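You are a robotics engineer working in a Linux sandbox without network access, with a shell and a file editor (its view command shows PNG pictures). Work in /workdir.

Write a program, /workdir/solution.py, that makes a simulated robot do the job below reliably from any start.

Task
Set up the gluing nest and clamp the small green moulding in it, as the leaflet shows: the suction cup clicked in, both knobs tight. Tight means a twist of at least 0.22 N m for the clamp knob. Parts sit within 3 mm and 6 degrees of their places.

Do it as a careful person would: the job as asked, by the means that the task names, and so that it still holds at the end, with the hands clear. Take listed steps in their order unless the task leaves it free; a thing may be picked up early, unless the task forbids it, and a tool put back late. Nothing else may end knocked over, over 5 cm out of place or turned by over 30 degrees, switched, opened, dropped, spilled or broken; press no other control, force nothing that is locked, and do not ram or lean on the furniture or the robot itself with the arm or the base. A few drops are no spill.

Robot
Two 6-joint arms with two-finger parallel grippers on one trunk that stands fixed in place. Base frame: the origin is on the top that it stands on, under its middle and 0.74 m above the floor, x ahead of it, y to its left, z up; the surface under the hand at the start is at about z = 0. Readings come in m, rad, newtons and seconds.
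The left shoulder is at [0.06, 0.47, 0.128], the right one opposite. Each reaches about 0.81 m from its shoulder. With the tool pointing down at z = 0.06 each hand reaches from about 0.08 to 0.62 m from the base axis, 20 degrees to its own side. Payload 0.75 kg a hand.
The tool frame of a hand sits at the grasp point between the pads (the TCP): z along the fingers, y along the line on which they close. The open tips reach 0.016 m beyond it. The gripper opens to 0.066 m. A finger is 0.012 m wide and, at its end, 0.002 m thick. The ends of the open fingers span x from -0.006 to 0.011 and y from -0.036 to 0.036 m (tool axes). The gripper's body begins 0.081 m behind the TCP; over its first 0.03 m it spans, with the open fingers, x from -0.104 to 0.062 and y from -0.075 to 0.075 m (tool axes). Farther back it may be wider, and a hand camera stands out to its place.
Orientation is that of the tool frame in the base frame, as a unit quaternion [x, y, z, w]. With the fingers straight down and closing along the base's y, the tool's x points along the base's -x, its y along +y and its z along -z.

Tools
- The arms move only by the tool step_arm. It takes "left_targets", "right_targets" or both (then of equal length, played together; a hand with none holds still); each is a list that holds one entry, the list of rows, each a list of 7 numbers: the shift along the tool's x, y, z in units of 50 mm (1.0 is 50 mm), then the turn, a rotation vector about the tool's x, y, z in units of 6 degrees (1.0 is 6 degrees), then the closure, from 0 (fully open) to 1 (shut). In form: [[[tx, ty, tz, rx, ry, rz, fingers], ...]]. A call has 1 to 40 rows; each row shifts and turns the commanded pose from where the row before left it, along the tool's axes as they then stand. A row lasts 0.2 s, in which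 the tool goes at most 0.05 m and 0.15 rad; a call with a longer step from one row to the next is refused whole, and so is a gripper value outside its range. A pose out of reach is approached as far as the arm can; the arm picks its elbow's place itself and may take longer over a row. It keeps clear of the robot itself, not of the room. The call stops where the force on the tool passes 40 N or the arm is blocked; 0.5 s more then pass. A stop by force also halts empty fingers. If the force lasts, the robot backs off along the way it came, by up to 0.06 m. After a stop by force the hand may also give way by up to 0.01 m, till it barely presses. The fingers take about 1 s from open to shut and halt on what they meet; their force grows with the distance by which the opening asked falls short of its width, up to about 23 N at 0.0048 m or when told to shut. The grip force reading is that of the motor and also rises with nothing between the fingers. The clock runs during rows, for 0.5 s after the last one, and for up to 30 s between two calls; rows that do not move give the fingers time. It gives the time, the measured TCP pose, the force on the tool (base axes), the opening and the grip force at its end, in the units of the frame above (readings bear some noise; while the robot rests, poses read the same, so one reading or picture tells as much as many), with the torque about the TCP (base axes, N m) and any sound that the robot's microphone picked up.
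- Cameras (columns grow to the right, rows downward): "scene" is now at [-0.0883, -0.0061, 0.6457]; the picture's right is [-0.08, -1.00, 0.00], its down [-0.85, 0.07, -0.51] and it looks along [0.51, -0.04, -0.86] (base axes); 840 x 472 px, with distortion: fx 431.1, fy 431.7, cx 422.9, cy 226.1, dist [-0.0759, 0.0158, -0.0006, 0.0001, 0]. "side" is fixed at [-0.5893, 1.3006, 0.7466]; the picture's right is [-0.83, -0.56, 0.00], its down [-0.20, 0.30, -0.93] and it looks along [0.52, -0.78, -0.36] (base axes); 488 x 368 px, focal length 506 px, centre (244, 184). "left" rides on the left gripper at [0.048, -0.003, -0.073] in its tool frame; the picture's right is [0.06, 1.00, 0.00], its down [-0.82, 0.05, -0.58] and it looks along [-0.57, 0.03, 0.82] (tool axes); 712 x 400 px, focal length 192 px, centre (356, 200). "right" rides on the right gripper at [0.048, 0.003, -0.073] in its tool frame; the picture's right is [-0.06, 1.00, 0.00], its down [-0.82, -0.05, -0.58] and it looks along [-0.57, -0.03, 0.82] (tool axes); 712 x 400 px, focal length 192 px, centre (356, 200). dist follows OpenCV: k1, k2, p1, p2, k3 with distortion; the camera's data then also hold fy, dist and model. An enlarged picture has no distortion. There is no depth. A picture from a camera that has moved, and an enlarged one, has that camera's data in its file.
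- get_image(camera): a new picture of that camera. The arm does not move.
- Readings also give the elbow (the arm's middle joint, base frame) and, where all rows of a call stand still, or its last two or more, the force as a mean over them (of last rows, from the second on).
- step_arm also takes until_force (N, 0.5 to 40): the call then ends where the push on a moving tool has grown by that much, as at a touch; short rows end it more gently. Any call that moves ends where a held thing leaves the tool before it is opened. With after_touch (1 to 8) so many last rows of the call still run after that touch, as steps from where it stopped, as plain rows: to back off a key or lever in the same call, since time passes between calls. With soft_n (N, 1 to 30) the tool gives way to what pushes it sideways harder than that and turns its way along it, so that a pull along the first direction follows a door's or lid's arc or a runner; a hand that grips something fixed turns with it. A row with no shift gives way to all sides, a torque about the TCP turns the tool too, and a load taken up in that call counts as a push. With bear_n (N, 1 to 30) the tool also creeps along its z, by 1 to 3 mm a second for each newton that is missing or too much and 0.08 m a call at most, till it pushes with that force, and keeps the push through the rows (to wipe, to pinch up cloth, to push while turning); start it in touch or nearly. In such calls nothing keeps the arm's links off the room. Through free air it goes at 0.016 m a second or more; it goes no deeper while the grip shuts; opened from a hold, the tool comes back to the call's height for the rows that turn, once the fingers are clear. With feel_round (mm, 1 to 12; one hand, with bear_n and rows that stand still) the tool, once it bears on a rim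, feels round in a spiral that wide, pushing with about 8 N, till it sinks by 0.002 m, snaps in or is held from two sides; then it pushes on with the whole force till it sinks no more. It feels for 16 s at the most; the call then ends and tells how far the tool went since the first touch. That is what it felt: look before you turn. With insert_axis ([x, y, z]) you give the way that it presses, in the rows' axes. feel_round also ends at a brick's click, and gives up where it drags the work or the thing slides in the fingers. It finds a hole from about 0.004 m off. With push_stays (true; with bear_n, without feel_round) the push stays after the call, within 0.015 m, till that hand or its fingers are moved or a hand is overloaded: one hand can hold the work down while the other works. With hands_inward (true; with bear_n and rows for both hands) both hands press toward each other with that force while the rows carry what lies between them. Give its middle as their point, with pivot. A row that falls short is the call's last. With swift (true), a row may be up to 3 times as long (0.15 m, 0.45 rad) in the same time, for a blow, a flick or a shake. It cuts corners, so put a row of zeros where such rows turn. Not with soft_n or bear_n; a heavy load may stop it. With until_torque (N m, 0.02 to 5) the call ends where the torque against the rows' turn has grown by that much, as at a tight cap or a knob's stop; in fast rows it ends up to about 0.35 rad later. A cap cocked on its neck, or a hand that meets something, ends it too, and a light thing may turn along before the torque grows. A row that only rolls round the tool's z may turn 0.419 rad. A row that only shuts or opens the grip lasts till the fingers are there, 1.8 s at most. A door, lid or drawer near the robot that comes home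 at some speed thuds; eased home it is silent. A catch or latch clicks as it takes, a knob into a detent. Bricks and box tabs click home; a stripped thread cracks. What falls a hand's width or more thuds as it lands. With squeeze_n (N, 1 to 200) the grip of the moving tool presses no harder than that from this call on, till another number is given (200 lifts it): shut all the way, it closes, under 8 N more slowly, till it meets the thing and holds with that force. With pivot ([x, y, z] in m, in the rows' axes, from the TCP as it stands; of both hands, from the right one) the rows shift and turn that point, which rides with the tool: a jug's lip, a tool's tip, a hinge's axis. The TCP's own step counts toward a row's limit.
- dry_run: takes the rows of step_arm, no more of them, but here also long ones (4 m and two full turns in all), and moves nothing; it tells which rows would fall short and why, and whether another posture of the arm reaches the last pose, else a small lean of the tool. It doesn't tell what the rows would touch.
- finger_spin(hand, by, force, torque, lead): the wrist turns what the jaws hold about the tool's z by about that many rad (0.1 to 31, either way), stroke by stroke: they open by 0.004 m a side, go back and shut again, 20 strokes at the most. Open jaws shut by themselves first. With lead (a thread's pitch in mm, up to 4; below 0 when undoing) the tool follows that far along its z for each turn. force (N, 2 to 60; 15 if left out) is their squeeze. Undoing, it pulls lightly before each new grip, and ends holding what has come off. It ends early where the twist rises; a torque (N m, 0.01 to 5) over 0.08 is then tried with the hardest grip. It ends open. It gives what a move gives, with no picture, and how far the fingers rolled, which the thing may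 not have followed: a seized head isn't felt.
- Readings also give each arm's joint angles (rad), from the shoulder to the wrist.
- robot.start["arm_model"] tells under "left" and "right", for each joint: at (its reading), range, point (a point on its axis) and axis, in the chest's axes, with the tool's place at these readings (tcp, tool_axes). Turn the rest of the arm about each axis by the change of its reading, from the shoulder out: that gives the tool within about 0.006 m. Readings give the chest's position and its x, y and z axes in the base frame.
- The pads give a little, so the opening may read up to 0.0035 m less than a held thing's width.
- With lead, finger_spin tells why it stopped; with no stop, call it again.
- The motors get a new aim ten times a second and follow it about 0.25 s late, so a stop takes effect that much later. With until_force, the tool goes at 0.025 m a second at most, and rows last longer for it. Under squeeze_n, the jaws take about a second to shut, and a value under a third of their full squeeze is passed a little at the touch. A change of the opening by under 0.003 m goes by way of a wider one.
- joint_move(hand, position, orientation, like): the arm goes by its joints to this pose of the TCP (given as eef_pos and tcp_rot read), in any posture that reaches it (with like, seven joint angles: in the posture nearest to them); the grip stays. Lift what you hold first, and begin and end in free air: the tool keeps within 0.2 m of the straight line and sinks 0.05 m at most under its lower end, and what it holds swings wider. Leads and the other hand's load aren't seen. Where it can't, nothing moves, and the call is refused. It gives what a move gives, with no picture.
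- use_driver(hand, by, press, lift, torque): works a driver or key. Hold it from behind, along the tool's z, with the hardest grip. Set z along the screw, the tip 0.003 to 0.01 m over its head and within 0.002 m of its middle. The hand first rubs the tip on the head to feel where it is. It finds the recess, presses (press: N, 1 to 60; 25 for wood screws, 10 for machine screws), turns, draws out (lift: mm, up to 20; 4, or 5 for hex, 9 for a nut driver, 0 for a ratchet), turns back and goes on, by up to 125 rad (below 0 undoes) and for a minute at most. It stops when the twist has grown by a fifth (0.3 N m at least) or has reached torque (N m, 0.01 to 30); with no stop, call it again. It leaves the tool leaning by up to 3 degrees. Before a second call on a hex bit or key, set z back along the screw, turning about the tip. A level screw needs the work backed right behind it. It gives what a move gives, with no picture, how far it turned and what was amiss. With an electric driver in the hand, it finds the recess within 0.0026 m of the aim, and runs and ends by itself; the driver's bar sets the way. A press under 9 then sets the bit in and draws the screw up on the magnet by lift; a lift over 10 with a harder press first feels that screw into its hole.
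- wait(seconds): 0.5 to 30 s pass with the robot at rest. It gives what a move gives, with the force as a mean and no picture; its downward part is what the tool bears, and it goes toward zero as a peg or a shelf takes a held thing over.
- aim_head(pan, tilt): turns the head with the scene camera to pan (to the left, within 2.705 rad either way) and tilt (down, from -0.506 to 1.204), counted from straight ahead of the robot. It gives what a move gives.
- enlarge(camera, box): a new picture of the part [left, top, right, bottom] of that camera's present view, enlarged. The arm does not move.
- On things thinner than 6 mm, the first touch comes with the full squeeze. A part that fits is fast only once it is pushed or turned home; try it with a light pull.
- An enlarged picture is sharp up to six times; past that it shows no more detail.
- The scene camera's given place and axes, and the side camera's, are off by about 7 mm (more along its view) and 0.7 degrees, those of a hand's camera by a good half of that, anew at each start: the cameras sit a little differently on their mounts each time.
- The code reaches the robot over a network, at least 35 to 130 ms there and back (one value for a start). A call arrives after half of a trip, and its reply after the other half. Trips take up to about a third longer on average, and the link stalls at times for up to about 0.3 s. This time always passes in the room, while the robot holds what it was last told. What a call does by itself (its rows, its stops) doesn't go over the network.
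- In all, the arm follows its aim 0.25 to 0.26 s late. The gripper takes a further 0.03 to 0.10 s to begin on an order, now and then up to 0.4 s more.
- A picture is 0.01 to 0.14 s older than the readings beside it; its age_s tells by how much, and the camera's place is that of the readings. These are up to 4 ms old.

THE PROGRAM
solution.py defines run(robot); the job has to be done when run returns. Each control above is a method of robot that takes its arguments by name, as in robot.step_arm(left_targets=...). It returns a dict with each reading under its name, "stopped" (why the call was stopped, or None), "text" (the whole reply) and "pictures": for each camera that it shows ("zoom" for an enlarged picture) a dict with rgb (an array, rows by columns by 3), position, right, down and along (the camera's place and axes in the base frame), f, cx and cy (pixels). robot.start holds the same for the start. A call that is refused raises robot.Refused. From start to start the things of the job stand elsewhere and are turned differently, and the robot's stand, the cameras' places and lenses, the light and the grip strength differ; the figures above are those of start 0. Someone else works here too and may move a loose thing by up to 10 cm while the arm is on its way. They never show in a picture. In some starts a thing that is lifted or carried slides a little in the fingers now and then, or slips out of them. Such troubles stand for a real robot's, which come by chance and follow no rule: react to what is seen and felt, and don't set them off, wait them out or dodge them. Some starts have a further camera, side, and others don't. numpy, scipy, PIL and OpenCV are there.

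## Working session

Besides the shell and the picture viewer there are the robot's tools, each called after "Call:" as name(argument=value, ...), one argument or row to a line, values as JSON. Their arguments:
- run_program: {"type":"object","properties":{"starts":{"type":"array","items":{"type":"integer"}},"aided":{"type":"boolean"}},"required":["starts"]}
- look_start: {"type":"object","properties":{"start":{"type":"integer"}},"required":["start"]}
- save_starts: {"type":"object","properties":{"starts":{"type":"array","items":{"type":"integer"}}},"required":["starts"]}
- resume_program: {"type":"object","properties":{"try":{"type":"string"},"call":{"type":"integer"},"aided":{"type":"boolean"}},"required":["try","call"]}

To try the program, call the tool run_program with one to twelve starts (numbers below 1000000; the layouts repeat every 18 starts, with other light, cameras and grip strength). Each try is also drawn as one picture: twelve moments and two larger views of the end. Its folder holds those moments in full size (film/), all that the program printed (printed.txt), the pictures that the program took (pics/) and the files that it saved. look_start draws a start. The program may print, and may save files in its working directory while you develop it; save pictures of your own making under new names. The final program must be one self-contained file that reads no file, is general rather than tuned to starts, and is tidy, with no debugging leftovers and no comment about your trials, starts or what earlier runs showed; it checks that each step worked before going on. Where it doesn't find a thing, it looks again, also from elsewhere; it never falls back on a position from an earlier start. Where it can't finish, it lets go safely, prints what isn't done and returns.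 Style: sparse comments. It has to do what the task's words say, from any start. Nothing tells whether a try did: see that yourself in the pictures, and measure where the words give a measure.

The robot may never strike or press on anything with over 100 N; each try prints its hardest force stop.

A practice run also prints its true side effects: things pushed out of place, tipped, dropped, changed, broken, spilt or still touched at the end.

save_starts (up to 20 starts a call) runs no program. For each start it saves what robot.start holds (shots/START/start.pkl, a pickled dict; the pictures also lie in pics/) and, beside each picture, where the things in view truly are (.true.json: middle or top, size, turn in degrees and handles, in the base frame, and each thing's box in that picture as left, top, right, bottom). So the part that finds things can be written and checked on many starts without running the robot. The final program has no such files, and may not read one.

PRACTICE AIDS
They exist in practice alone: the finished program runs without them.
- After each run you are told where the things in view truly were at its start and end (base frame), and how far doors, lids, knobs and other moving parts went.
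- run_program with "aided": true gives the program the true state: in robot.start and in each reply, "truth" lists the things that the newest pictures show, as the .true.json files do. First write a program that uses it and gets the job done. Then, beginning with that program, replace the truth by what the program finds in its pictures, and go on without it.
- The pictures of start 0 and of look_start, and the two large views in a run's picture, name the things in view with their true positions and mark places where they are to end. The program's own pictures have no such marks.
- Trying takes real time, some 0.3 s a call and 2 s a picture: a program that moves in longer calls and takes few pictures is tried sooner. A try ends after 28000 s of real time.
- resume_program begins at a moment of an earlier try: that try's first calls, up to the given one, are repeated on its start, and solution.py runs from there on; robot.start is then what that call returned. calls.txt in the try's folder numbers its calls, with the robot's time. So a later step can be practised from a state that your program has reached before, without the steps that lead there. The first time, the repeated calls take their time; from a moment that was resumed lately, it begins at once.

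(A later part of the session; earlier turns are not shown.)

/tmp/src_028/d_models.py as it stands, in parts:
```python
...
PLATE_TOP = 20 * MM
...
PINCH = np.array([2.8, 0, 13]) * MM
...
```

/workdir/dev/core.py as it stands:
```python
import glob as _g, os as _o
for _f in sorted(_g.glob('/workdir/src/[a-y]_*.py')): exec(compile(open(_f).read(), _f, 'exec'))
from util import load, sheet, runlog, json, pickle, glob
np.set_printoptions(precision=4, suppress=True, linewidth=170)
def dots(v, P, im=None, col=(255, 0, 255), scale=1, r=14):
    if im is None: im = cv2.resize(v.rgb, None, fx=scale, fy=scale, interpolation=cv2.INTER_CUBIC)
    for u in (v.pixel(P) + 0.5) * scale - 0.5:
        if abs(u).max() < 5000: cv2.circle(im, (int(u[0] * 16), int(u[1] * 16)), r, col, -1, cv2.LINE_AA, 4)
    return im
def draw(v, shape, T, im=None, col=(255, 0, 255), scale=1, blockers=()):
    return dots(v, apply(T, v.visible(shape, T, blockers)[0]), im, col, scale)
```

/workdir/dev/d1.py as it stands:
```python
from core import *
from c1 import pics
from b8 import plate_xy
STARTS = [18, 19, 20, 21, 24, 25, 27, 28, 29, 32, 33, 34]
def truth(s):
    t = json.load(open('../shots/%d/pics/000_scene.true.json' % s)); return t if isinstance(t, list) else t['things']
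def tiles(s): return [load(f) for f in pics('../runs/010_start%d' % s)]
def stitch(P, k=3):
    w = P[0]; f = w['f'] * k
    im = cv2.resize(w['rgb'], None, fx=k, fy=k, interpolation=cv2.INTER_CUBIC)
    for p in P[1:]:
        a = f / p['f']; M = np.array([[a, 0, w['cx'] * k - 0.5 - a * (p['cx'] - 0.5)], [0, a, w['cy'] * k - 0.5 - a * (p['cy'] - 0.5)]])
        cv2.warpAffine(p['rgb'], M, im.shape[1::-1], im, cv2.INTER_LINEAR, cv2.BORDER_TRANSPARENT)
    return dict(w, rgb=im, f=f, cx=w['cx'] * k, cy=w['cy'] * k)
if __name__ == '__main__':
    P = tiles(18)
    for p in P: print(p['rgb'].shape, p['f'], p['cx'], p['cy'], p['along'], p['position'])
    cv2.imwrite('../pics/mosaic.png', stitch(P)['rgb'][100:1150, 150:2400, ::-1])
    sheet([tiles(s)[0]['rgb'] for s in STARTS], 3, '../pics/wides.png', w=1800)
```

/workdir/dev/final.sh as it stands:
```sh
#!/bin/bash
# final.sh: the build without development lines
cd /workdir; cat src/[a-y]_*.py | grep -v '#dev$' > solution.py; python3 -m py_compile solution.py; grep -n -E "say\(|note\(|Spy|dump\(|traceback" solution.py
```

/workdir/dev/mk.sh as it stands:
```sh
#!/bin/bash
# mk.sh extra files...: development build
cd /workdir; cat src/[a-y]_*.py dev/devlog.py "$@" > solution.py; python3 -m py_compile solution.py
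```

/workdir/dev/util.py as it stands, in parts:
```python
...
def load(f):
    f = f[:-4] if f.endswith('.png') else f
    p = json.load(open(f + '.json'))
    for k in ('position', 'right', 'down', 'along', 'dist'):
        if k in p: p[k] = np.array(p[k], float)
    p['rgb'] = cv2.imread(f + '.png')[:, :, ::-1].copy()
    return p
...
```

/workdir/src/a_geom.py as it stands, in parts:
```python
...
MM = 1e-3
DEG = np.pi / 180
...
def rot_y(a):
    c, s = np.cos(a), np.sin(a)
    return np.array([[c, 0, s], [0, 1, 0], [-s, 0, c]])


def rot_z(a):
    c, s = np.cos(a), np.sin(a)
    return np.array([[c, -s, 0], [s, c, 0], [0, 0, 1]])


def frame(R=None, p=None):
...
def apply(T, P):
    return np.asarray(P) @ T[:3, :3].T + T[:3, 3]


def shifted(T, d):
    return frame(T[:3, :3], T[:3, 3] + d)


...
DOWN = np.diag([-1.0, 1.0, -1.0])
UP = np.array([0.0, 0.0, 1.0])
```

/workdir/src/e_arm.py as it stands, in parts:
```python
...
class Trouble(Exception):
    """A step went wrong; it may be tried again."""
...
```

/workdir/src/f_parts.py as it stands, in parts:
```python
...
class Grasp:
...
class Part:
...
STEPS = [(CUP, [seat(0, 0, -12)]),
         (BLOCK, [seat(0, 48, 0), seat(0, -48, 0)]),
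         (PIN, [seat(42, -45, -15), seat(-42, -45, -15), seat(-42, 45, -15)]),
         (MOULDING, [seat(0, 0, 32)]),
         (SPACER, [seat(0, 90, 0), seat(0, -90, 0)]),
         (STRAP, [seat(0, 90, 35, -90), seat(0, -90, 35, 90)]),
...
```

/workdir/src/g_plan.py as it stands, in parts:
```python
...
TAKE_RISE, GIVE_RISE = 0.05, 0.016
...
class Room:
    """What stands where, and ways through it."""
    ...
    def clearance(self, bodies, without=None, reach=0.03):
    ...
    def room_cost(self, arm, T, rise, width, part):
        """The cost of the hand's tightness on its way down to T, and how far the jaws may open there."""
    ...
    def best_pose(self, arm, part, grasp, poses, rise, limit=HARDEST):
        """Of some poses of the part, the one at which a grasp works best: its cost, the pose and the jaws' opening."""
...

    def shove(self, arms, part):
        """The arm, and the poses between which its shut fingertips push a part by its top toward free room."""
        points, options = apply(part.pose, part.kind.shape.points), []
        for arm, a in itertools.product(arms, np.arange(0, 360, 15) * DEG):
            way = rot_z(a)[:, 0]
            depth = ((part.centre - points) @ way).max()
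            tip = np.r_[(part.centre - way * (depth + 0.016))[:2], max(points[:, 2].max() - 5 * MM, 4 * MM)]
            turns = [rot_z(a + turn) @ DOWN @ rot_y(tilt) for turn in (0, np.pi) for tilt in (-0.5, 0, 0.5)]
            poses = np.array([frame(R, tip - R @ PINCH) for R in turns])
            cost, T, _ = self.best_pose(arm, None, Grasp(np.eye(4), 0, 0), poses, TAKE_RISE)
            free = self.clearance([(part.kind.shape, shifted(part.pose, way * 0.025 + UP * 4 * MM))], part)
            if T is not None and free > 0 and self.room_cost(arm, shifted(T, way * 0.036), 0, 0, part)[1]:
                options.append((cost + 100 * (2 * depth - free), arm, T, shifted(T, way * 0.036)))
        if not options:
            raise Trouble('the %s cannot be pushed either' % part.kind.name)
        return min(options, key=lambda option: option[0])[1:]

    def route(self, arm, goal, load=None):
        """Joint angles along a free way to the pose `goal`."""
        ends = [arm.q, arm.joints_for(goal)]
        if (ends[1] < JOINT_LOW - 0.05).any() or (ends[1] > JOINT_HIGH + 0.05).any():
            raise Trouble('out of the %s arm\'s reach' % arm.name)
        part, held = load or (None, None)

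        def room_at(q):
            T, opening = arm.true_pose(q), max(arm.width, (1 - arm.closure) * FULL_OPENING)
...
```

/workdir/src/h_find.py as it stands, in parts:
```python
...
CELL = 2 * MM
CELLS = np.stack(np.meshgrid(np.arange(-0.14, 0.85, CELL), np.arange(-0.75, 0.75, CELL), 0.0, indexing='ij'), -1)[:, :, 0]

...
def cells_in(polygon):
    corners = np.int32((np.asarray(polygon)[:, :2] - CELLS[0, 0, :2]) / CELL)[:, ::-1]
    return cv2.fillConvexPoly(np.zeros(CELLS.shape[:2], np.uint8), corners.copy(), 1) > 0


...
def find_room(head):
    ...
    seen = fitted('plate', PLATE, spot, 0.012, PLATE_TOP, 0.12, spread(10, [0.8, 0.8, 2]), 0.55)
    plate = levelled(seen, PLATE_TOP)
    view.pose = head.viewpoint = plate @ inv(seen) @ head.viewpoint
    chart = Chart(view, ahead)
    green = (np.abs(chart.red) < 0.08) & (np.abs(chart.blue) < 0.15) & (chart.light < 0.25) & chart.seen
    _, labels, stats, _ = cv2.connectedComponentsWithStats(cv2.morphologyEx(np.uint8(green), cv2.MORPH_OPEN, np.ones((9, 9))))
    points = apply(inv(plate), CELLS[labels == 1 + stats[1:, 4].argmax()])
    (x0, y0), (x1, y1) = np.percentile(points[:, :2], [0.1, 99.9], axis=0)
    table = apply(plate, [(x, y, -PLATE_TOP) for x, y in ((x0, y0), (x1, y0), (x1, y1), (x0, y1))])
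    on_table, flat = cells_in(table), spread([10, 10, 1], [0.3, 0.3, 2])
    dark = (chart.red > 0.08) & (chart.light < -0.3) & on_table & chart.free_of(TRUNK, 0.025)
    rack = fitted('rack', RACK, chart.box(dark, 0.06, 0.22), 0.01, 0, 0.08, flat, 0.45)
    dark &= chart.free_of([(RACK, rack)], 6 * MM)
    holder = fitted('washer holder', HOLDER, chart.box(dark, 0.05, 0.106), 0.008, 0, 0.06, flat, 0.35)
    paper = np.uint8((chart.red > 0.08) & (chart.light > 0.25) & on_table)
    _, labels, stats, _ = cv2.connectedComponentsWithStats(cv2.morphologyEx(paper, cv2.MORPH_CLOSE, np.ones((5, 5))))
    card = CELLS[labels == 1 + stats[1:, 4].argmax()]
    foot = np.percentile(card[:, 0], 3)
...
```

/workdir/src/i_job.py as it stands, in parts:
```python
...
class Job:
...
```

```bash
cd /workdir; python3 - <<'EOF'
p='src/h_find.py'; s=open(p).read()
s=s.replace("np.arange(-0.14, 0.85, CELL)","np.arange(-0.2, 0.85, CELL)")
s=s.replace("on_table, flat = cells_in(table), spread","on_table, flat = cells_in(table) & (CELLS[..., 0] > 0), spread")
open(p,'w').write(s)
EOF
cd dev; sed -n 12,60p f1.py; time OMP_NUM_THREADS=1 python3 f1.py 2>&1 | tail -40 | cut -c1-200
```

```text
        s.n += 1
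        if centre is None: return View(s.wide, s.viewpoint)
        m = s.mosaic; Q = apply(inv(s.viewpoint), centre); uv = m['f'] * Q[:2] / Q[2] + [m['cx'], m['cy']]
        half = max(m['f'] * radius * norm(Q) / Q[2] ** 2, 118) * np.array([1.77, 1]); a = np.maximum(uv - half, 0).astype(int); b = (uv + half).astype(int)
        return View(dict(rgb=m['rgb'][a[1]:b[1], a[0]:b[0]], f=m['f'], cx=m['cx'] - a[0], cy=m['cy'] - a[1]), s.viewpoint)
def compare(room, s):
    px, py = plate_xy(s); fix = frame(p=[px, py, PLATE_TOP]) @ inv(room.plate); out = []
    left = list(room.parts)
    for t in truth(s):
        kind = next((k for k, _ in STEPS if k.name in t['name']), None)
        if kind is None: continue
        c = [(norm(apply(fix @ p.pose, kind.shape.middle) - t['centre']), i) for i, p in enumerate(left) if p.kind is kind]
        if c and min(c)[0] < 0.02:
            p = left.pop(min(c)[1]); tilt = np.degrees(np.arccos(np.clip(p.pose[2, 2], -1, 1)))
            if kind.twins[1:]: tilt = min(tilt, 180 - tilt)
            if min(c)[0] > 0.005 or abs(tilt - t['tilt']) > 8: out.append('%s off %.0f mm tilt %.0f/%d' % (kind.name, min(c)[0] * 1e3, tilt, t['tilt']))
        else: out.append('MISSED %s %s' % (kind.name, t['centre']))
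    out += ['FALSE %s %s' % (p.kind.name, p.centre) for p in left]
    return out
if __name__ == '__main__':
    starts = [int(a) for a in sys.argv[1:]] or STARTS; VERB[0] = len(starts) < 3
    for s in starts:
        t0 = time.time(); head = FakeHead(s); room = find_room(head); find_parts(room, head)
        rel = lambda T: (inv(room.plate) @ T)[:2, 3] * 1e3
        print(s, 'secs %.0f pics %d' % (time.time() - t0, head.n), 'rack', rel(room.stands[1][1]).round(), 'holder', rel(room.holder).round(), 'leaf', rel(room.furniture[0][1]).round(), 'wall', rel(room.furniture[1][1]).round(), compare(room, s))
        pickle.dump(([T for _, T in room.stands], room.furniture[0][1], room.table, [(p.kind.name, p.pose) for p in room.parts]), open('room%d.pkl' % s, 'wb'))
18 secs 23 pics 25 rack [140. 270.] holder [ 140. -220.] leaf [190.  14.] wall [403.   0.] ['MISSED nest pin [0.626, 0.258, 0.028]', 'MISSED nest pin [0.497, 0.311, 0.028]', 'MISSED spacer [0.096, -0.
19 secs 17 pics 22 rack [140. 270.] holder [ 141. -220.] leaf [194.   4.] wall [404.   0.] ['MISSED nest pin [0.494, 0.062, 0.01]']
20 secs 27 pics 24 rack [140. 270.] holder [ 140. -220.] leaf [188. -29.] wall [404.   0.] ['MISSED nest pin [0.485, 0.244, 0.028]', 'MISSED rest block [0.039, -0.142, 0.016]', 'MISSED strap [0.024, -
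21 secs 22 pics 22 rack [140. 270.] holder [ 140. -220.] leaf [193.  -3.] wall [403.   0.] ['MISSED nest pin [0.282, 0.131, 0.01]', 'MISSED knob [0.373, -0.18, 0.012]']
24 secs 12 pics 20 rack [140. 270.] holder [ 140. -220.] leaf [195.   9.] wall [403.   0.] []
25 secs 22 pics 25 rack [140. 270.] holder [ 141. -220.] leaf [187. 113.] wall [403.   0.] ['MISSED nest pin [0.4, 0.481, 0.01]', 'MISSED knob [0.248, -0.349, 0.012]']
27 secs 17 pics 22 rack [140. 270.] holder [ 141. -220.] leaf [186.  -3.] wall [404.   0.] ['MISSED nest pin [0.615, 0.306, 0.028]', 'MISSED nest pin [0.571, 0.415, 0.01]']
28 secs 18 pics 22 rack [140. 270.] holder [ 140. -220.] leaf [193. -38.] wall [403.  -0.] ['MISSED nest pin [0.464, 0.367, 0.028]']
29 secs 20 pics 22 rack [140. 270.] holder [ 140. -220.] leaf [195. -10.] wall [403.   0.] ['MISSED nest pin [0.315, 0.247, 0.01]', 'MISSED knob [0.096, -0.019, 0.012]']
32 secs 17 pics 22 rack [140. 270.] holder [ 141. -220.] leaf [186.   7.] wall [404.   0.] ['MISSED nest pin [0.383, 0.333, 0.01]']
33 secs 21 pics 22 rack [140. 270.] holder [ 140. -220.] leaf [196. -39.] wall [401.   0.] ['MISSED nest pin [0.434, 0.165, 0.028]', 'MISSED nest pin [0.509, 0.277, 0.028]', 'MISSED spacer [0.038, -0.
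34 secs 20 pics 22 rack [140. 270.] holder [ 140. -220.] leaf [198.  52.] wall [403.   0.] ['MISSED rest block [0.162, -0.27, 0.016]']
real	3m55.954s
user	3m52.919s
sys	0m2.473s
```

```bash
cd /workdir/dev; sed -i "s#_g.glob('/workdir/src/\[a-y\]_\*.py')#_g.glob(_o.environ.get('SRC', '/workdir/src') + '/[a-y]_*.py')#" core.py; head -2 core.py; sed -i "s/^        pickle.dump((\[T for _, T in room.stands\]/        if 0: pickle.dump(([T for _, T in room.stands]/; s/'wall', rel(room.furniture\[1\]\[1\]).round(), /'near', room.table[0, 0].round(2), /; s/'rack', rel(room.stands\[1\]\[1\]).round(), 'holder', rel(room.holder).round(), 'leaf', rel(room.furniture\[0\]\[1\]).round(), //" f1.py
(SRC=/tmp/src_028 OMP_NUM_THREADS=1 python3 f1.py > /tmp/old.txt 2>&1 &  OMP_NUM_THREADS=1 python3 f1.py > /tmp/new.txt 2>&1; wait); sleep 5; paste -d'\n' /tmp/old.txt /tmp/new.txt | sed 's/MISSED //g' | cut -c1-260
```

```text
import glob as _g, os as _o
for _f in sorted(_g.glob(_o.environ.get('SRC', '/workdir/src') + '/[a-y]_*.py')): exec(compile(open(_f).read(), _f, 'exec'))
18 secs 24 pics 25 near -0.04 ['nest pin [0.626, 0.258, 0.028]', 'nest pin [0.497, 0.311, 0.028]', 'spacer [0.096, -0.073, 0.018]']
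18 secs 24 pics 25 near -0.12 ['nest pin [0.626, 0.258, 0.028]', 'nest pin [0.497, 0.311, 0.028]', 'spacer [0.096, -0.073, 0.018]']
19 secs 16 pics 22 near -0.03 ['nest pin [0.494, 0.062, 0.01]']
19 secs 17 pics 22 near -0.03 ['nest pin [0.494, 0.062, 0.01]']
20 secs 29 pics 25 near -0.04 ['nest pin [0.485, 0.244, 0.028]', 'rest block [0.039, -0.142, 0.016]', 'strap [0.024, -0.225, 0.006]']
20 secs 27 pics 24 near -0.11 ['nest pin [0.485, 0.244, 0.028]', 'rest block [0.039, -0.142, 0.016]', 'strap [0.024, -0.225, 0.006]']
21 secs 22 pics 22 near -0.04 ['nest pin [0.282, 0.131, 0.01]', 'knob [0.373, -0.18, 0.012]']
21 secs 23 pics 22 near -0.13 ['nest pin [0.282, 0.131, 0.01]', 'knob [0.373, -0.18, 0.012]']
24 secs 16 pics 21 near -0.05 []
24 secs 13 pics 20 near -0.12 []
25 secs 23 pics 25 near -0.05 ['nest pin [0.4, 0.481, 0.01]', 'knob [0.248, -0.349, 0.012]']
25 secs 25 pics 25 near -0.06 ['nest pin [0.4, 0.481, 0.01]', 'knob [0.248, -0.349, 0.012]']
27 secs 18 pics 22 near -0.04 ['nest pin [0.615, 0.306, 0.028]', 'nest pin [0.571, 0.415, 0.01]']
27 secs 20 pics 22 near -0.05 ['nest pin [0.615, 0.306, 0.028]', 'nest pin [0.571, 0.415, 0.01]']
28 secs 18 pics 22 near -0.04 ['nest pin [0.464, 0.367, 0.028]']
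28 secs 19 pics 22 near -0.13 ['nest pin [0.464, 0.367, 0.028]']
29 secs 20 pics 22 near -0.04 ['nest pin [0.315, 0.247, 0.01]', 'knob [0.096, -0.019, 0.012]']
29 secs 22 pics 22 near -0.14 ['nest pin [0.315, 0.247, 0.01]', 'knob [0.096, -0.019, 0.012]']
32 secs 21 pics 28 near -0.04 ['nest pin [0.383, 0.333, 0.01]', 'washer [0.478, -0.145, 0.027]', 'FALSE nest pin [ 0.4915 -0.1528  0.0035]']
32 secs 19 pics 22 near -0.06 ['nest pin [0.383, 0.333, 0.01]']
33 secs 22 pics 22 near -0.04 ['nest pin [0.434, 0.165, 0.028]', 'nest pin [0.509, 0.277, 0.028]', 'spacer [0.038, -0.114, 0.018]', 'strap [0.346, -0.132, 0.006]']
33 secs 22 pics 22 near -0.15 ['nest pin [0.434, 0.165, 0.028]', 'nest pin [0.509, 0.277, 0.028]', 'spacer [0.038, -0.114, 0.018]', 'strap [0.346, -0.132, 0.006]']
34 secs 22 pics 22 near -0.04 ['rest block [0.162, -0.27, 0.016]']
34 secs 22 pics 22 near -0.15 ['rest block [0.162, -0.27, 0.016]']
```

```bash
cd /workdir; python3 - <<'EOF'
p='src/h_find.py'; s=open(p).read()
a="    table = apply(plate, [(x, y, -PLATE_TOP)"
s=s.replace(a,"    x0 = min(x0, -0.11 - plate[0, 3])\n"+a)
open(p,'w').write(s)
EOF
cat dev/devlog.py; cat > dev/resume.py <<'EOF'


_find_room, _survey = find_room, Job.survey


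def find_room(head):
    room = _find_room(head)
    for kind, place in [(k, p) for k, ps in STEPS for p in ps][:10 if head.robot.start['clock'] > 690 else 9]:
        room.parts.append(Part(kind, room.plate @ place))
        room.parts[-1].seat, room.parts[-1].fast = place, True
    room.upset = True
    return room


def _resumed_survey(self):
    _survey(self)
    self.shaken = True


Job.survey = _resumed_survey
EOF
dev/mk.sh dev/resume.py; sed -n '374,377p;420,423p' runs/030_start4/calls.txt | cut -c1-140
```

```text
import pickle, time, traceback
LOG = []
CLOCK = [0.0, 0, 0]
def note(tag, *a, **k):
    LOG.append(dict(tag=tag, a=a, t=CLOCK[0], call=CLOCK[1], pic=CLOCK[2], **{n: (v.copy() if isinstance(v, np.ndarray) else v) for n, v in k.items()}))
def say(*a):
    s = '%6.1f c%d p%d ' % tuple(CLOCK) + ' '.join(np.array2string(np.asarray(x), precision=2, suppress_small=True) if isinstance(x, (np.ndarray, tuple)) else '%.2f' % x if isinstance(x, float) else str(x) for x in a)
    with open('say.txt', 'a') as f: f.write(s + '\n')
def dump():
    pickle.dump(LOG, open('log.pkl', 'wb'))
class Spy:
    def __init__(s, robot):
        s._r = robot; s.start = robot.start; s.Refused = robot.Refused; s.truth = {}
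        if 'scene' not in s.start.get('pictures', {}):
            s.start = dict(s.start, pictures={c: robot.get_image(camera=c)['pictures'][c] for c in ('scene', 'left', 'right')})
    def __getattr__(s, name):
        def f(**kw):
            r = getattr(s._r, name)(**kw); CLOCK[1] += 1
            if 'clock' in r: CLOCK[0] = r['clock']
            if r.get('pictures'): CLOCK[2] += 1
            note('call', name, kw=kw, r={k: v for k, v in r.items() if k != 'pictures'})
            odd = [l for l in r.get('text', '').split('\n') if not l.startswith(('clock', 'left_', 'right_', 'chest', 'head pan', 'left joints', 'right joints', 'taken', 'stops so far')) and 'times; it has' not in l and 'hardest press' not in l]
            if odd: say('   TEXT', name, ' | '.join(odd)[:400])
            return r
        return f
374 619.1 s step_arm
375 621.1 s step_arm
376 626.5 s step_arm
377 630.5 s step_arm
420 699.0 s step_arm
421 701.0 s step_arm
422 709.7 s step_arm
423 709.7 s enlarge
```

Call:
resume_program(
  try="030_start4",
  call=376,
)

```text
start 4: the program ran to its end; ended at 635 s after 21 calls; force stops 0; side effects: none; picture: runs/031_start4/film.png
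truly, at the start (base frame, m): nest pin middle [0.534, 0.319, 0.028], turned -113.0 degrees; nest pin middle [0.422, 0.408, 0.028], turned -38.0 degrees; nest pin middle [0.336, 0.205, 0.028], turned 58.0 degrees; small green moulding middle [0.1, 0.199, 0.011], turned 104.0 degrees; rest block middle [0.525, -0.258, 0.016], turned -120.0 degrees; brass spacer middle [0.238, -0.172, 0.018], turned -150.0 degrees; clamp strap middle [0.305, -0.242, 0.006], turned 109.0 degrees; clamp washer middle [0.428, -0.195, 0.027], turned -90.0 degrees; rest block middle [0.589, -0.364, 0.016], turned -54.0 degrees; brass spacer middle [0.126, -0.353, 0.018], turned -158.0 degrees; clamp strap middle [0.339, -0.446, 0.006], turned 12.0 degrees; clamp washer middle [0.428, -0.245, 0.027], turned -87.0 degrees; suction cup middle [0.425, 0.055, 0.022], turned 69.0 degrees; clamp knob middle [0.421, -0.329, 0.012], turned 97.0 degrees; clamp knob middle [0.314, -0.344, 0.012], turned 15.0 degrees; leaflet middle [0.573, 0.003, 0.133], turned -92.0 degrees
truly, at the end (base frame, m): nest pin middle [0.246, -0.045, 0.033], turned -137.0 degrees; nest pin middle [0.33, -0.045, 0.033], turned -98.0 degrees; nest pin middle [0.246, 0.045, 0.033], turned 180.0 degrees; small green moulding middle [0.321, 0.006, 0.064], turned -113.0 degrees; rest block middle [0.288, -0.048, 0.036], turned 90.0 degrees; brass spacer middle [0.288, 0.09, 0.038], turned -180.0 degrees; clamp strap middle [0.426, 0.039, 0.006], turned 98.0 degrees; clamp washer middle [0.428, -0.195, 0.027], turned -90.0 degrees; rest block middle [0.288, 0.048, 0.036], turned 90.0 degrees; brass spacer middle [0.288, -0.089, 0.038], turned -128.0 degrees; clamp strap middle [0.339, -0.446, 0.006], turned 12.0 degrees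; clamp washer middle [0.428, -0.245, 0.027], turned -87.0 degrees; suction cup middle [0.288, 0.0, 0.03], turned -50.0 degrees; clamp knob middle [0.421, -0.329, 0.012], turned 97.0 degrees; clamp knob middle [0.314, -0.344, 0.012], turned 15.0 degrees
Stopped: the plate was not found. Not fitted: suction cup, rest block, rest block, nest pin, nest pin, nest pin, moulding, spacer, spacer, strap, strap, washer, washer, knob, knob.
```

Call:
resume_program(
  try="030_start4",
  call=422,
)

```text
start 4: the program ran to its end; ended at 719 s after 21 calls; force stops 0; side effects: none; picture: runs/032_start4/film.png
truly, at the start (base frame, m): nest pin middle [0.534, 0.319, 0.028], turned -113.0 degrees; nest pin middle [0.422, 0.408, 0.028], turned -38.0 degrees; nest pin middle [0.336, 0.205, 0.028], turned 58.0 degrees; small green moulding middle [0.1, 0.199, 0.011], turned 104.0 degrees; rest block middle [0.525, -0.258, 0.016], turned -120.0 degrees; brass spacer middle [0.238, -0.172, 0.018], turned -150.0 degrees; clamp strap middle [0.305, -0.242, 0.006], turned 109.0 degrees; clamp washer middle [0.428, -0.195, 0.027], turned -90.0 degrees; rest block middle [0.589, -0.364, 0.016], turned -54.0 degrees; brass spacer middle [0.126, -0.353, 0.018], turned -158.0 degrees; clamp strap middle [0.339, -0.446, 0.006], turned 12.0 degrees; clamp washer middle [0.428, -0.245, 0.027], turned -87.0 degrees; suction cup middle [0.425, 0.055, 0.022], turned 69.0 degrees; clamp knob middle [0.421, -0.329, 0.012], turned 97.0 degrees; clamp knob middle [0.314, -0.344, 0.012], turned 15.0 degrees; leaflet middle [0.573, 0.003, 0.133], turned -92.0 degrees
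truly, at the end (base frame, m): nest pin middle [0.246, -0.045, 0.033], turned -137.0 degrees; nest pin middle [0.33, -0.045, 0.033], turned -98.0 degrees; nest pin middle [0.246, 0.045, 0.033], turned 180.0 degrees; small green moulding middle [0.318, 0.007, 0.062], turned -108.0 degrees; rest block middle [0.288, -0.048, 0.036], turned 90.0 degrees; brass spacer middle [0.288, 0.09, 0.038], turned -180.0 degrees; clamp strap middle [0.288, 0.086, 0.061], turned 90.0 degrees; clamp washer middle [0.428, -0.195, 0.027], turned -90.0 degrees; rest block middle [0.288, 0.048, 0.036], turned 90.0 degrees; brass spacer middle [0.288, -0.089, 0.038], turned -128.0 degrees; clamp strap middle [0.38, -0.171, 0.011], turned 27.0 degrees; clamp washer middle [0.428, -0.245, 0.027], turned -87.0 degrees; clamp knob middle [0.421, -0.329, 0.012], turned 97.0 degrees; clamp knob middle [0.314, -0.344, 0.012], turned 15.0 degrees
Stopped: the plate was not found. Not fitted: suction cup, rest block, rest block, nest pin, nest pin, nest pin, moulding, spacer, spacer, strap, strap, washer, washer, knob, knob.
```

```bash
cd /workdir/dev; cat > mkresume.py <<'EOF'
"""mkresume.py RUN 'expr for number of seated parts': writes resume.py with that run's measured room"""
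import pickle, sys, numpy as np
Vs = pickle.load(open('../runs/%s/views.pkl' % sys.argv[1], 'rb'))
p = max(k for k in Vs if Vs[k]['cam'] == 'scene'); st, leaf, table, _ = Vs[p]['room']
A = lambda x: 'np.array(%r)' % np.asarray(x).tolist()
open('resume.py', 'w').write('''

_survey = Job.survey


def find_room(head):
    room = Room(%s)
    head.viewpoint = %s
    room.table[[0, 3], 0] = -0.12
    for kind, place in [(k, p) for k, ps in STEPS for p in ps][:%s]:
        room.parts.append(Part(kind, room.plate @ place))
        room.parts[-1].seat, room.parts[-1].fast = place, True
    room.upset = True
    return room


def _resumed_survey(self):
    _survey(self)
    self.shaken = True


Job.survey = _resumed_survey
''' % (', '.join(map(A, [*st, leaf, table])), A(Vs[p]['pose']), sys.argv[2]))
EOF
python3 mkresume.py 030_start4 "10 if head.robot.start['clock'] > 690 else 9"; cd ..; dev/mk.sh dev/resume.py
```

```text
(no output)
```

Call:
resume_program(
  try="030_start4",
  call=376,
)

```text
start 4: the program ran to its end; ended at 1257 s after 335 calls; force stops 0; side effects: none; picture: runs/033_start4/film.png
truly, at the start (base frame, m): nest pin middle [0.534, 0.319, 0.028], turned -113.0 degrees; nest pin middle [0.422, 0.408, 0.028], turned -38.0 degrees; nest pin middle [0.336, 0.205, 0.028], turned 58.0 degrees; small green moulding middle [0.1, 0.199, 0.011], turned 104.0 degrees; rest block middle [0.525, -0.258, 0.016], turned -120.0 degrees; brass spacer middle [0.238, -0.172, 0.018], turned -150.0 degrees; clamp strap middle [0.305, -0.242, 0.006], turned 109.0 degrees; clamp washer middle [0.428, -0.195, 0.027], turned -90.0 degrees; rest block middle [0.589, -0.364, 0.016], turned -54.0 degrees; brass spacer middle [0.126, -0.353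, 0.018], turned -158.0 degrees; clamp strap middle [0.339, -0.446, 0.006], turned 12.0 degrees; clamp washer middle [0.428, -0.245, 0.027], turned -87.0 degrees; suction cup middle [0.425, 0.055, 0.022], turned 69.0 degrees; clamp knob middle [0.421, -0.329, 0.012], turned 97.0 degrees; clamp knob middle [0.314, -0.344, 0.012], turned 15.0 degrees; leaflet middle [0.573, 0.003, 0.133], turned -92.0 degrees
truly, at the end (base frame, m): nest pin middle [0.246, -0.045, 0.033], turned -137.0 degrees; nest pin middle [0.33, -0.045, 0.033], turned -98.0 degrees; nest pin middle [0.246, 0.045, 0.033], turned 180.0 degrees; small green moulding middle [0.303, 0.0, 0.062], turned -90.0 degrees; rest block middle [0.288, -0.048, 0.036], turned 90.0 degrees; brass spacer middle [0.288, 0.09, 0.038], turned -180.0 degrees; clamp strap middle [0.288, 0.085, 0.061], turned 90.0 degrees; rest block middle [0.288, 0.048, 0.036], turned 90.0 degrees; brass spacer middle [0.288, -0.089, 0.038], turned -128.0 degrees; clamp strap middle [0.288, -0.085, 0.061], turned -90.0 degrees; clamp washer middle [0.288, -0.09, 0.07], turned 18.0 degrees; suction cup middle [0.288, 0.0, 0.03], turned -50.0 degrees; clamp knob middle [0.288, 0.09, 0.084], turned 151.0 degrees; clamp knob middle [0.288, -0.09, 0.084], turned 76.0 degrees
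All parts are fitted, the cup is clicked in, and the knobs took 0.40 and 0.42 N m.
```

Call:
resume_program(
  try="030_start4",
  call=422,
)

```text
start 4: the program ran to its end; ended at 1146 s after 192 calls; force stops 0; side effects: none; picture: runs/034_start4/film.png
truly, at the start (base frame, m): nest pin middle [0.534, 0.319, 0.028], turned -113.0 degrees; nest pin middle [0.422, 0.408, 0.028], turned -38.0 degrees; nest pin middle [0.336, 0.205, 0.028], turned 58.0 degrees; small green moulding middle [0.1, 0.199, 0.011], turned 104.0 degrees; rest block middle [0.525, -0.258, 0.016], turned -120.0 degrees; brass spacer middle [0.238, -0.172, 0.018], turned -150.0 degrees; clamp strap middle [0.305, -0.242, 0.006], turned 109.0 degrees; clamp washer middle [0.428, -0.195, 0.027], turned -90.0 degrees; rest block middle [0.589, -0.364, 0.016], turned -54.0 degrees; brass spacer middle [0.126, -0.353, 0.018], turned -158.0 degrees; clamp strap middle [0.339, -0.446, 0.006], turned 12.0 degrees; clamp washer middle [0.428, -0.245, 0.027], turned -87.0 degrees; suction cup middle [0.425, 0.055, 0.022], turned 69.0 degrees; clamp knob middle [0.421, -0.329, 0.012], turned 97.0 degrees; clamp knob middle [0.314, -0.344, 0.012], turned 15.0 degrees; leaflet middle [0.573, 0.003, 0.133], turned -92.0 degrees
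truly, at the end (base frame, m): nest pin middle [0.246, -0.045, 0.033], turned -137.0 degrees; nest pin middle [0.33, -0.045, 0.033], turned -98.0 degrees; nest pin middle [0.246, 0.045, 0.033], turned 180.0 degrees; small green moulding middle [0.318, 0.007, 0.062], turned -108.0 degrees; rest block middle [0.288, -0.048, 0.036], turned 90.0 degrees; brass spacer middle [0.288, 0.09, 0.038], turned -180.0 degrees; clamp strap middle [0.288, 0.086, 0.061], turned 90.0 degrees; clamp washer middle [0.428, -0.195, 0.027], turned -90.0 degrees; rest block middle [0.288, 0.048, 0.036], turned 90.0 degrees; brass spacer middle [0.288, -0.089, 0.038], turned -128.0 degrees; clamp strap middle [0.34, -0.178, 0.011], turned 12.0 degrees; clamp washer middle [0.428, -0.245, 0.027], turned -87.0 degrees; clamp knob middle [0.421, -0.329, 0.012], turned 97.0 degrees; clamp knob middle [0.314, -0.344, 0.012], turned 15.0 degrees
Stopped: the strap cannot be gripped as it lies. Not fitted: strap, washer, washer, knob, knob.
```

```bash
cd /workdir; grep -E "PLAN|TROUBLE|NUDGE|HUNT|sight moulding" runs/033_start4/say.txt | head -14 | cut -c1-190; echo; grep -E "PLAN|TROUBLE|NUDGE|HUNT|seed strap|TEXT" runs/034_start4/say.txt | head -30 | cut -c1-190
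```

```text
 647.5 c13 p9 TROUBLE travel out of the left arm's reach
 686.3 c29 p17 HUNT ['strap'] [0.41 0.06 0.03]
 697.1 c33 p19 PLAN strap left 1.78 from [414.56  63.1    6.71] direct tilt 0.40 open 38.00
 721.7 c46 p22   sight moulding 0.68 249 [ 19.49 160.74] z 52.01 1.00
 721.7 c46 p22 TROUBLE advance the moulding was knocked off its pins
 746.5 c54 p23 PLAN moulding left 0.08 from [294.55  28.48  62.51] direct tilt 0.10 open 34.00
 749.9 c56 p24   sight moulding 0.87 278 [  0.09 179.98] z 51.98 1.00
 749.9 c56 p24 TROUBLE advance the moulding lies otherwise than planned
 749.9 c56 p24 PLAN moulding left 0.01 from [294.47  28.51  62.48] direct tilt 0.15 open 34.00
 758.2 c58 p25   sight moulding 0.92 289 [0.33 0.14] z 52.06 1.00
 783.8 c78 p30   sight moulding 0.92 261 [0.81 0.12] z 51.86 1.00
 783.8 c78 p30 PLAN strap left 0.91 from [280. 260.   6.] direct tilt 0.00 open 38.00
 820.0 c102 p36 PLAN strap right 0.97 from [ 338.94 -426.3     6.2 ] direct tilt 0.35 open 38.00
 863.6 c129 p42 PLAN washer right 2.64 from [ 420.84 -175.13   26.25] direct tilt 19.55 open 40.00

 713.8 c8 p5 seed strap [ 382. -154.] 0.52 0.97 154 [ 0.   11.24]
 762.6 c28 p16 NUDGE right [ 386.42 -167.52   30.26] [ 368.42 -136.35   30.26] [ 0.  0. -1.]
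 781.3 c36 p16 TROUBLE advance the strap cannot be gripped as it lies
 781.3 c36 p16 HUNT ['strap'] [ 0.38 -0.15  0.03]
 786.9 c39 p18 seed strap [ 362. -132.] 0.39 0.95 138 [ 0.   11.38]
 786.9 c39 p18 NUDGE right [391.5  -80.67  30.46] [ 373.5  -111.85   30.46] [ 0.  0. -1.]
 806.9 c46 p18 TROUBLE advance the strap cannot be gripped as it lies
 806.9 c46 p18 HUNT ['strap'] [ 0.37 -0.13  0.03]
 810.5 c49 p20 seed strap [ 366. -136.] 0.44 0.96 147 [-0.   11.34]
 810.5 c49 p20 NUDGE right [389.3  -87.62  30.49] [ 371.3  -118.79   30.49] [ 0.  0. -1.]
 830.7 c56 p20 TROUBLE advance the strap cannot be gripped as it lies
 830.7 c56 p20 HUNT ['strap'] [ 0.36 -0.13  0.03]
 834.1 c59 p22 seed strap [ 370. -128.] 0.43 0.94 143 [ 0.   11.19]
 834.1 c59 p22 NUDGE right [387.38 -93.97  30.21] [ 369.38 -125.15   30.21] [ 0.  0. -1.]
 853.3 c66 p22 TROUBLE advance the strap cannot be gripped as it lies
 853.3 c66 p22 HUNT ['strap'] [ 0.36 -0.14  0.03]
 856.3 c69 p24 seed strap [ 366. -136.] 0.41 0.93 142 [ 0.   11.23]
 856.3 c69 p24 NUDGE right [ 396.83 -106.04   30.28] [ 371.37 -131.49   30.28] [ 0.  0. -1.]
 876.1 c76 p24 TROUBLE advance the strap cannot be gripped as it lies
 876.1 c76 p24 HUNT ['strap'] [ 0.36 -0.14  0.03]
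 879.4 c79 p26 seed strap [ 360. -144.] 0.43 0.95 144 [ 0.  11.3]
 879.4 c79 p26 NUDGE right [ 350.61 -129.52   30.32] [ 359.93 -164.29   30.32] [ 0.  0. -1.]
 901.7 c86 p26 TROUBLE advance the strap cannot be gripped as it lies
 901.7 c86 p26 HUNT ['strap'] [ 0.36 -0.15  0.03]
 905.5 c89 p28 seed strap [ 370. -170.] 0.32 0.94 130 [-0.08 12.86]
 905.5 c89 p28 NUDGE right [ 368.51 -191.34   31.96] [ 359.19 -156.57   31.96] [ 0.  0. -1.]
 928.4 c96 p28 TROUBLE advance the strap cannot be gripped as it lies
 928.4 c96 p28 HUNT ['strap'] [ 0.36 -0.17  0.03]
 933.7 c99 p30 seed strap [ 362. -150.] 0.39 0.97 142 [ 0.   11.75]
 933.7 c99 p30 NUDGE right [ 351.49 -128.79   30.94] [ 360.81 -163.57   30.94] [ 0.  0. -1.]
```

View /workdir/runs/034_start4/film.png

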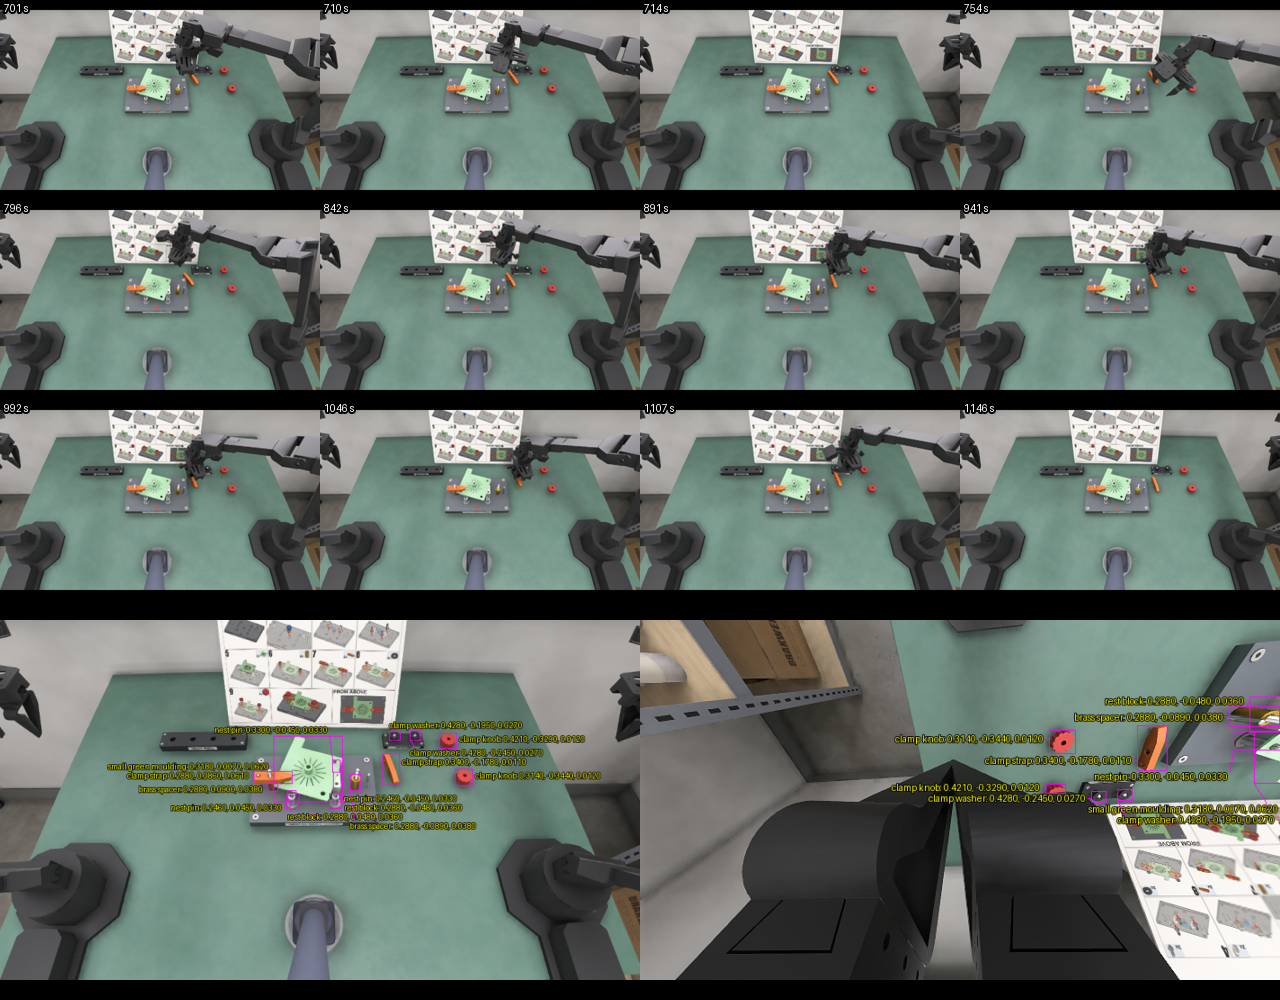

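```bash
cd /workdir; python3 - <<'EOF'
p='src/g_plan.py'; s=open(p).read()
a=s[s.index("    def shove(self"):s.index("    def route(self")]
b='''    def shove(self, arms, part):
        """The arm, and the ends of a rising push with shut fingertips that tips a part over or moves it toward free room."""
        points, options = apply(part.pose, part.kind.shape.points), []
        top, low = points[:, 2].max(), max(points[:, 2].max() - 0.016, points[:, 2].min() + 5 * MM)
        for arm, a in itertools.product(arms, np.arange(0, 360, 15) * DEG):
            way = rot_z(a)[:, 0]
            depth = ((part.centre - points) @ way).max()
            tip = np.r_[(part.centre - way * (depth + 0.016))[:2], low]
            turns = [rot_z(a + turn) @ DOWN @ rot_y(tilt) for turn in (0, np.pi) for tilt in (-0.5, 0, 0.5)]
            poses = np.array([frame(R, tip - R @ PINCH) for R in turns])
            cost, start, _ = self.best_pose(arm, None, Grasp(np.eye(4), 0, 0), poses, TAKE_RISE)
            free = self.clearance([(part.kind.shape, shifted(part.pose, way * 0.025 + UP * 4 * MM))], part)
            if start is not None and free > 0:
                end = shifted(start, way * 0.036 + UP * (top - low))
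                options.append((cost + self.room_cost(arm, end, 0, 0, part)[0] + 100 * (2 * depth - free), arm, start, end))
        cost, *push = min(options, key=lambda option: option[0], default=[np.inf])
        if cost == np.inf:
            raise Trouble('the %s cannot be pushed' % part.kind.name)
        return push

'''
open(p,'w').write(s.replace(a,b))
EOF
sed -i "s/^Job.survey = _resumed_survey/Job.survey = _resumed_survey\n_nudge, _n = Job.nudge, []\ndef _few(self, part):\n    _n.append(1)\n    if len(_n) > 4: raise KeyError('enough')\n    _nudge(self, part)\nJob.nudge = _few/" dev/resume.py; dev/mk.sh dev/resume.py
```

```text
(no output)
```

Call:
resume_program(
  try="030_start4",
  call=422,
)

```text
start 4: the program ran to its end; ended at 2813 s after 1163 calls; force stops 0; side effects: none; picture: runs/035_start4/film.png
truly, at the start (base frame, m): nest pin middle [0.534, 0.319, 0.028], turned -113.0 degrees; nest pin middle [0.422, 0.408, 0.028], turned -38.0 degrees; nest pin middle [0.336, 0.205, 0.028], turned 58.0 degrees; small green moulding middle [0.1, 0.199, 0.011], turned 104.0 degrees; rest block middle [0.525, -0.258, 0.016], turned -120.0 degrees; brass spacer middle [0.238, -0.172, 0.018], turned -150.0 degrees; clamp strap middle [0.305, -0.242, 0.006], turned 109.0 degrees; clamp washer middle [0.428, -0.195, 0.027], turned -90.0 degrees; rest block middle [0.589, -0.364, 0.016], turned -54.0 degrees; brass spacer middle [0.126, -0.353, 0.018], turned -158.0 degrees; clamp strap middle [0.339, -0.446, 0.006], turned 12.0 degrees; clamp washer middle [0.428, -0.245, 0.027], turned -87.0 degrees; suction cup middle [0.425, 0.055, 0.022], turned 69.0 degrees; clamp knob middle [0.421, -0.329, 0.012], turned 97.0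 degrees; clamp knob middle [0.314, -0.344, 0.012], turned 15.0 degrees; leaflet middle [0.573, 0.003, 0.133], turned -92.0 degrees
truly, at the end (base frame, m): nest pin middle [0.246, -0.045, 0.033], turned -135.0 degrees; nest pin middle [0.33, -0.045, 0.033], turned -90.0 degrees; nest pin middle [0.246, 0.045, 0.033], turned 180.0 degrees; small green moulding middle [0.214, -0.25, 0.011], turned 59.0 degrees; rest block middle [0.288, -0.048, 0.036], turned 90.0 degrees; brass spacer middle [0.288, 0.091, 0.038], turned -177.0 degrees; clamp strap middle [0.288, 0.086, 0.061], turned 90.0 degrees; clamp washer middle [0.428, -0.195, 0.027], turned -90.0 degrees; rest block middle [0.288, 0.048, 0.036], turned 90.0 degrees; brass spacer middle [0.288, -0.089, 0.038], turned -128.0 degrees; clamp strap middle [0.087, -0.171, 0.006], turned -91.0 degrees; clamp washer middle [0.428, -0.245, 0.027], turned -87.0 degrees; suction cup middle [0.288, 0.0, 0.03], turned -50.0 degrees; clamp knob middle [0.421, -0.329, 0.012], turned 97.0 degrees; clamp knob middle [0.314, -0.344, 0.012], turned 15.0 degrees
Stopped: the moulding does not go onto its seat. Not fitted: moulding, strap, washer, washer, knob, knob.
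```

```bash
cd /workdir; grep -E "PLAN|TROUBLE|NUDGE|HUNT|seed strap|TEXT|sight moulding" runs/035_start4/say.txt | head -16 | cut -c1-170; grep -c BLOCKED runs/035_start4/say.txt; cp -r src /tmp/src_036; dev/final.sh; wc -l solution.py; awk 'length>130' solution.py; python3 -m pyflakes solution.py 2>&1 | head; python3 - <<'EOF'
import re,ast
s=open('/workdir/solution.py').read(); t=ast.parse(s)
names=[n.name for n in ast.walk(t) if isinstance(n,(ast.FunctionDef,ast.ClassDef))]+[x.id for n in t.body if isinstance(n,ast.Assign) for x in ast.walk(n.targets[0]) if isinstance(x,ast.Name)]
print([n for n in set(names) if len(re.findall(r'\b%s\b'%n,s))<2])
print([l for l in s.split('\n') if '#' in l])
EOF
```

```text
 713.8 c8 p5 seed strap [ 382. -154.] 0.52 0.97 154 [ 0.   11.23]
 728.9 c13 p8 TROUBLE travel out of the left arm's reach
 781.2 c29 p16 NUDGE right [ 386.42 -167.52   19.26] [ 368.42 -136.35   35.26] [ 0.  0. -1.]
 801.9 c36 p16 TROUBLE advance the strap cannot be gripped as it lies
 801.9 c36 p16 HUNT ['strap'] [ 0.38 -0.15  0.03]
 806.9 c39 p18 seed strap [ 370. -136.] 0.52 0.93 170 [1.   0.91]
 806.9 c39 p18 PLAN strap right 4.47 from [ 369.03 -135.88    6.91] direct tilt 1.71 open 33.00
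 838.3 c52 p21   sight moulding 0.86 283 [20.12 18.18] z 52.06 1.00
 838.3 c52 p21 TROUBLE advance the moulding was knocked off its pins
 852.6 c60 p22 PLAN moulding left 0.00 from [294.93  29.06  62.56] direct tilt 0.11 open 34.00
 861.3 c63 p23   sight moulding 0.92 261 [0.3  0.24] z 51.98 1.00
 876.9 c74 p24 TROUBLE advance the moulding cannot be set down as it is held
 895.4 c84 p25 PLAN moulding left 0.09 from [ 60.  240.   10.5] direct tilt 0.00 open 34.00
 899.7 c86 p26   sight moulding 0.86 282 [0.16 0.1 ] z -0.01 1.00
 986.8 c140 p39 TROUBLE advance the moulding does not go onto its seat
1001.4 c149 p40 PLAN moulding left 0.08 from [ 80.  140.   10.5] direct tilt 0.00 open 34.00
60
1895 solution.py
python3.13: No module named pyflakes
[]
['# Geometry: poses are 4 x 4 matrices, twists are (shift, rotation vector).', "# The things, measured in mm. A part's origin is the middle of its lower end.", '# The arms. "Read" joints are the motors\'; true poses come from them through the fitted errors.', '    # Calibration', '    # Motion', "# The leaflet's steps: a kind and its seats on the plate.", '# Finding things: colours give the spots, the edges of a closer picture give the pose.', '    # Getting to know the room and the arms', '    # Moving about', '    # Taking', '    # Setting down', '    # Fitting']
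```

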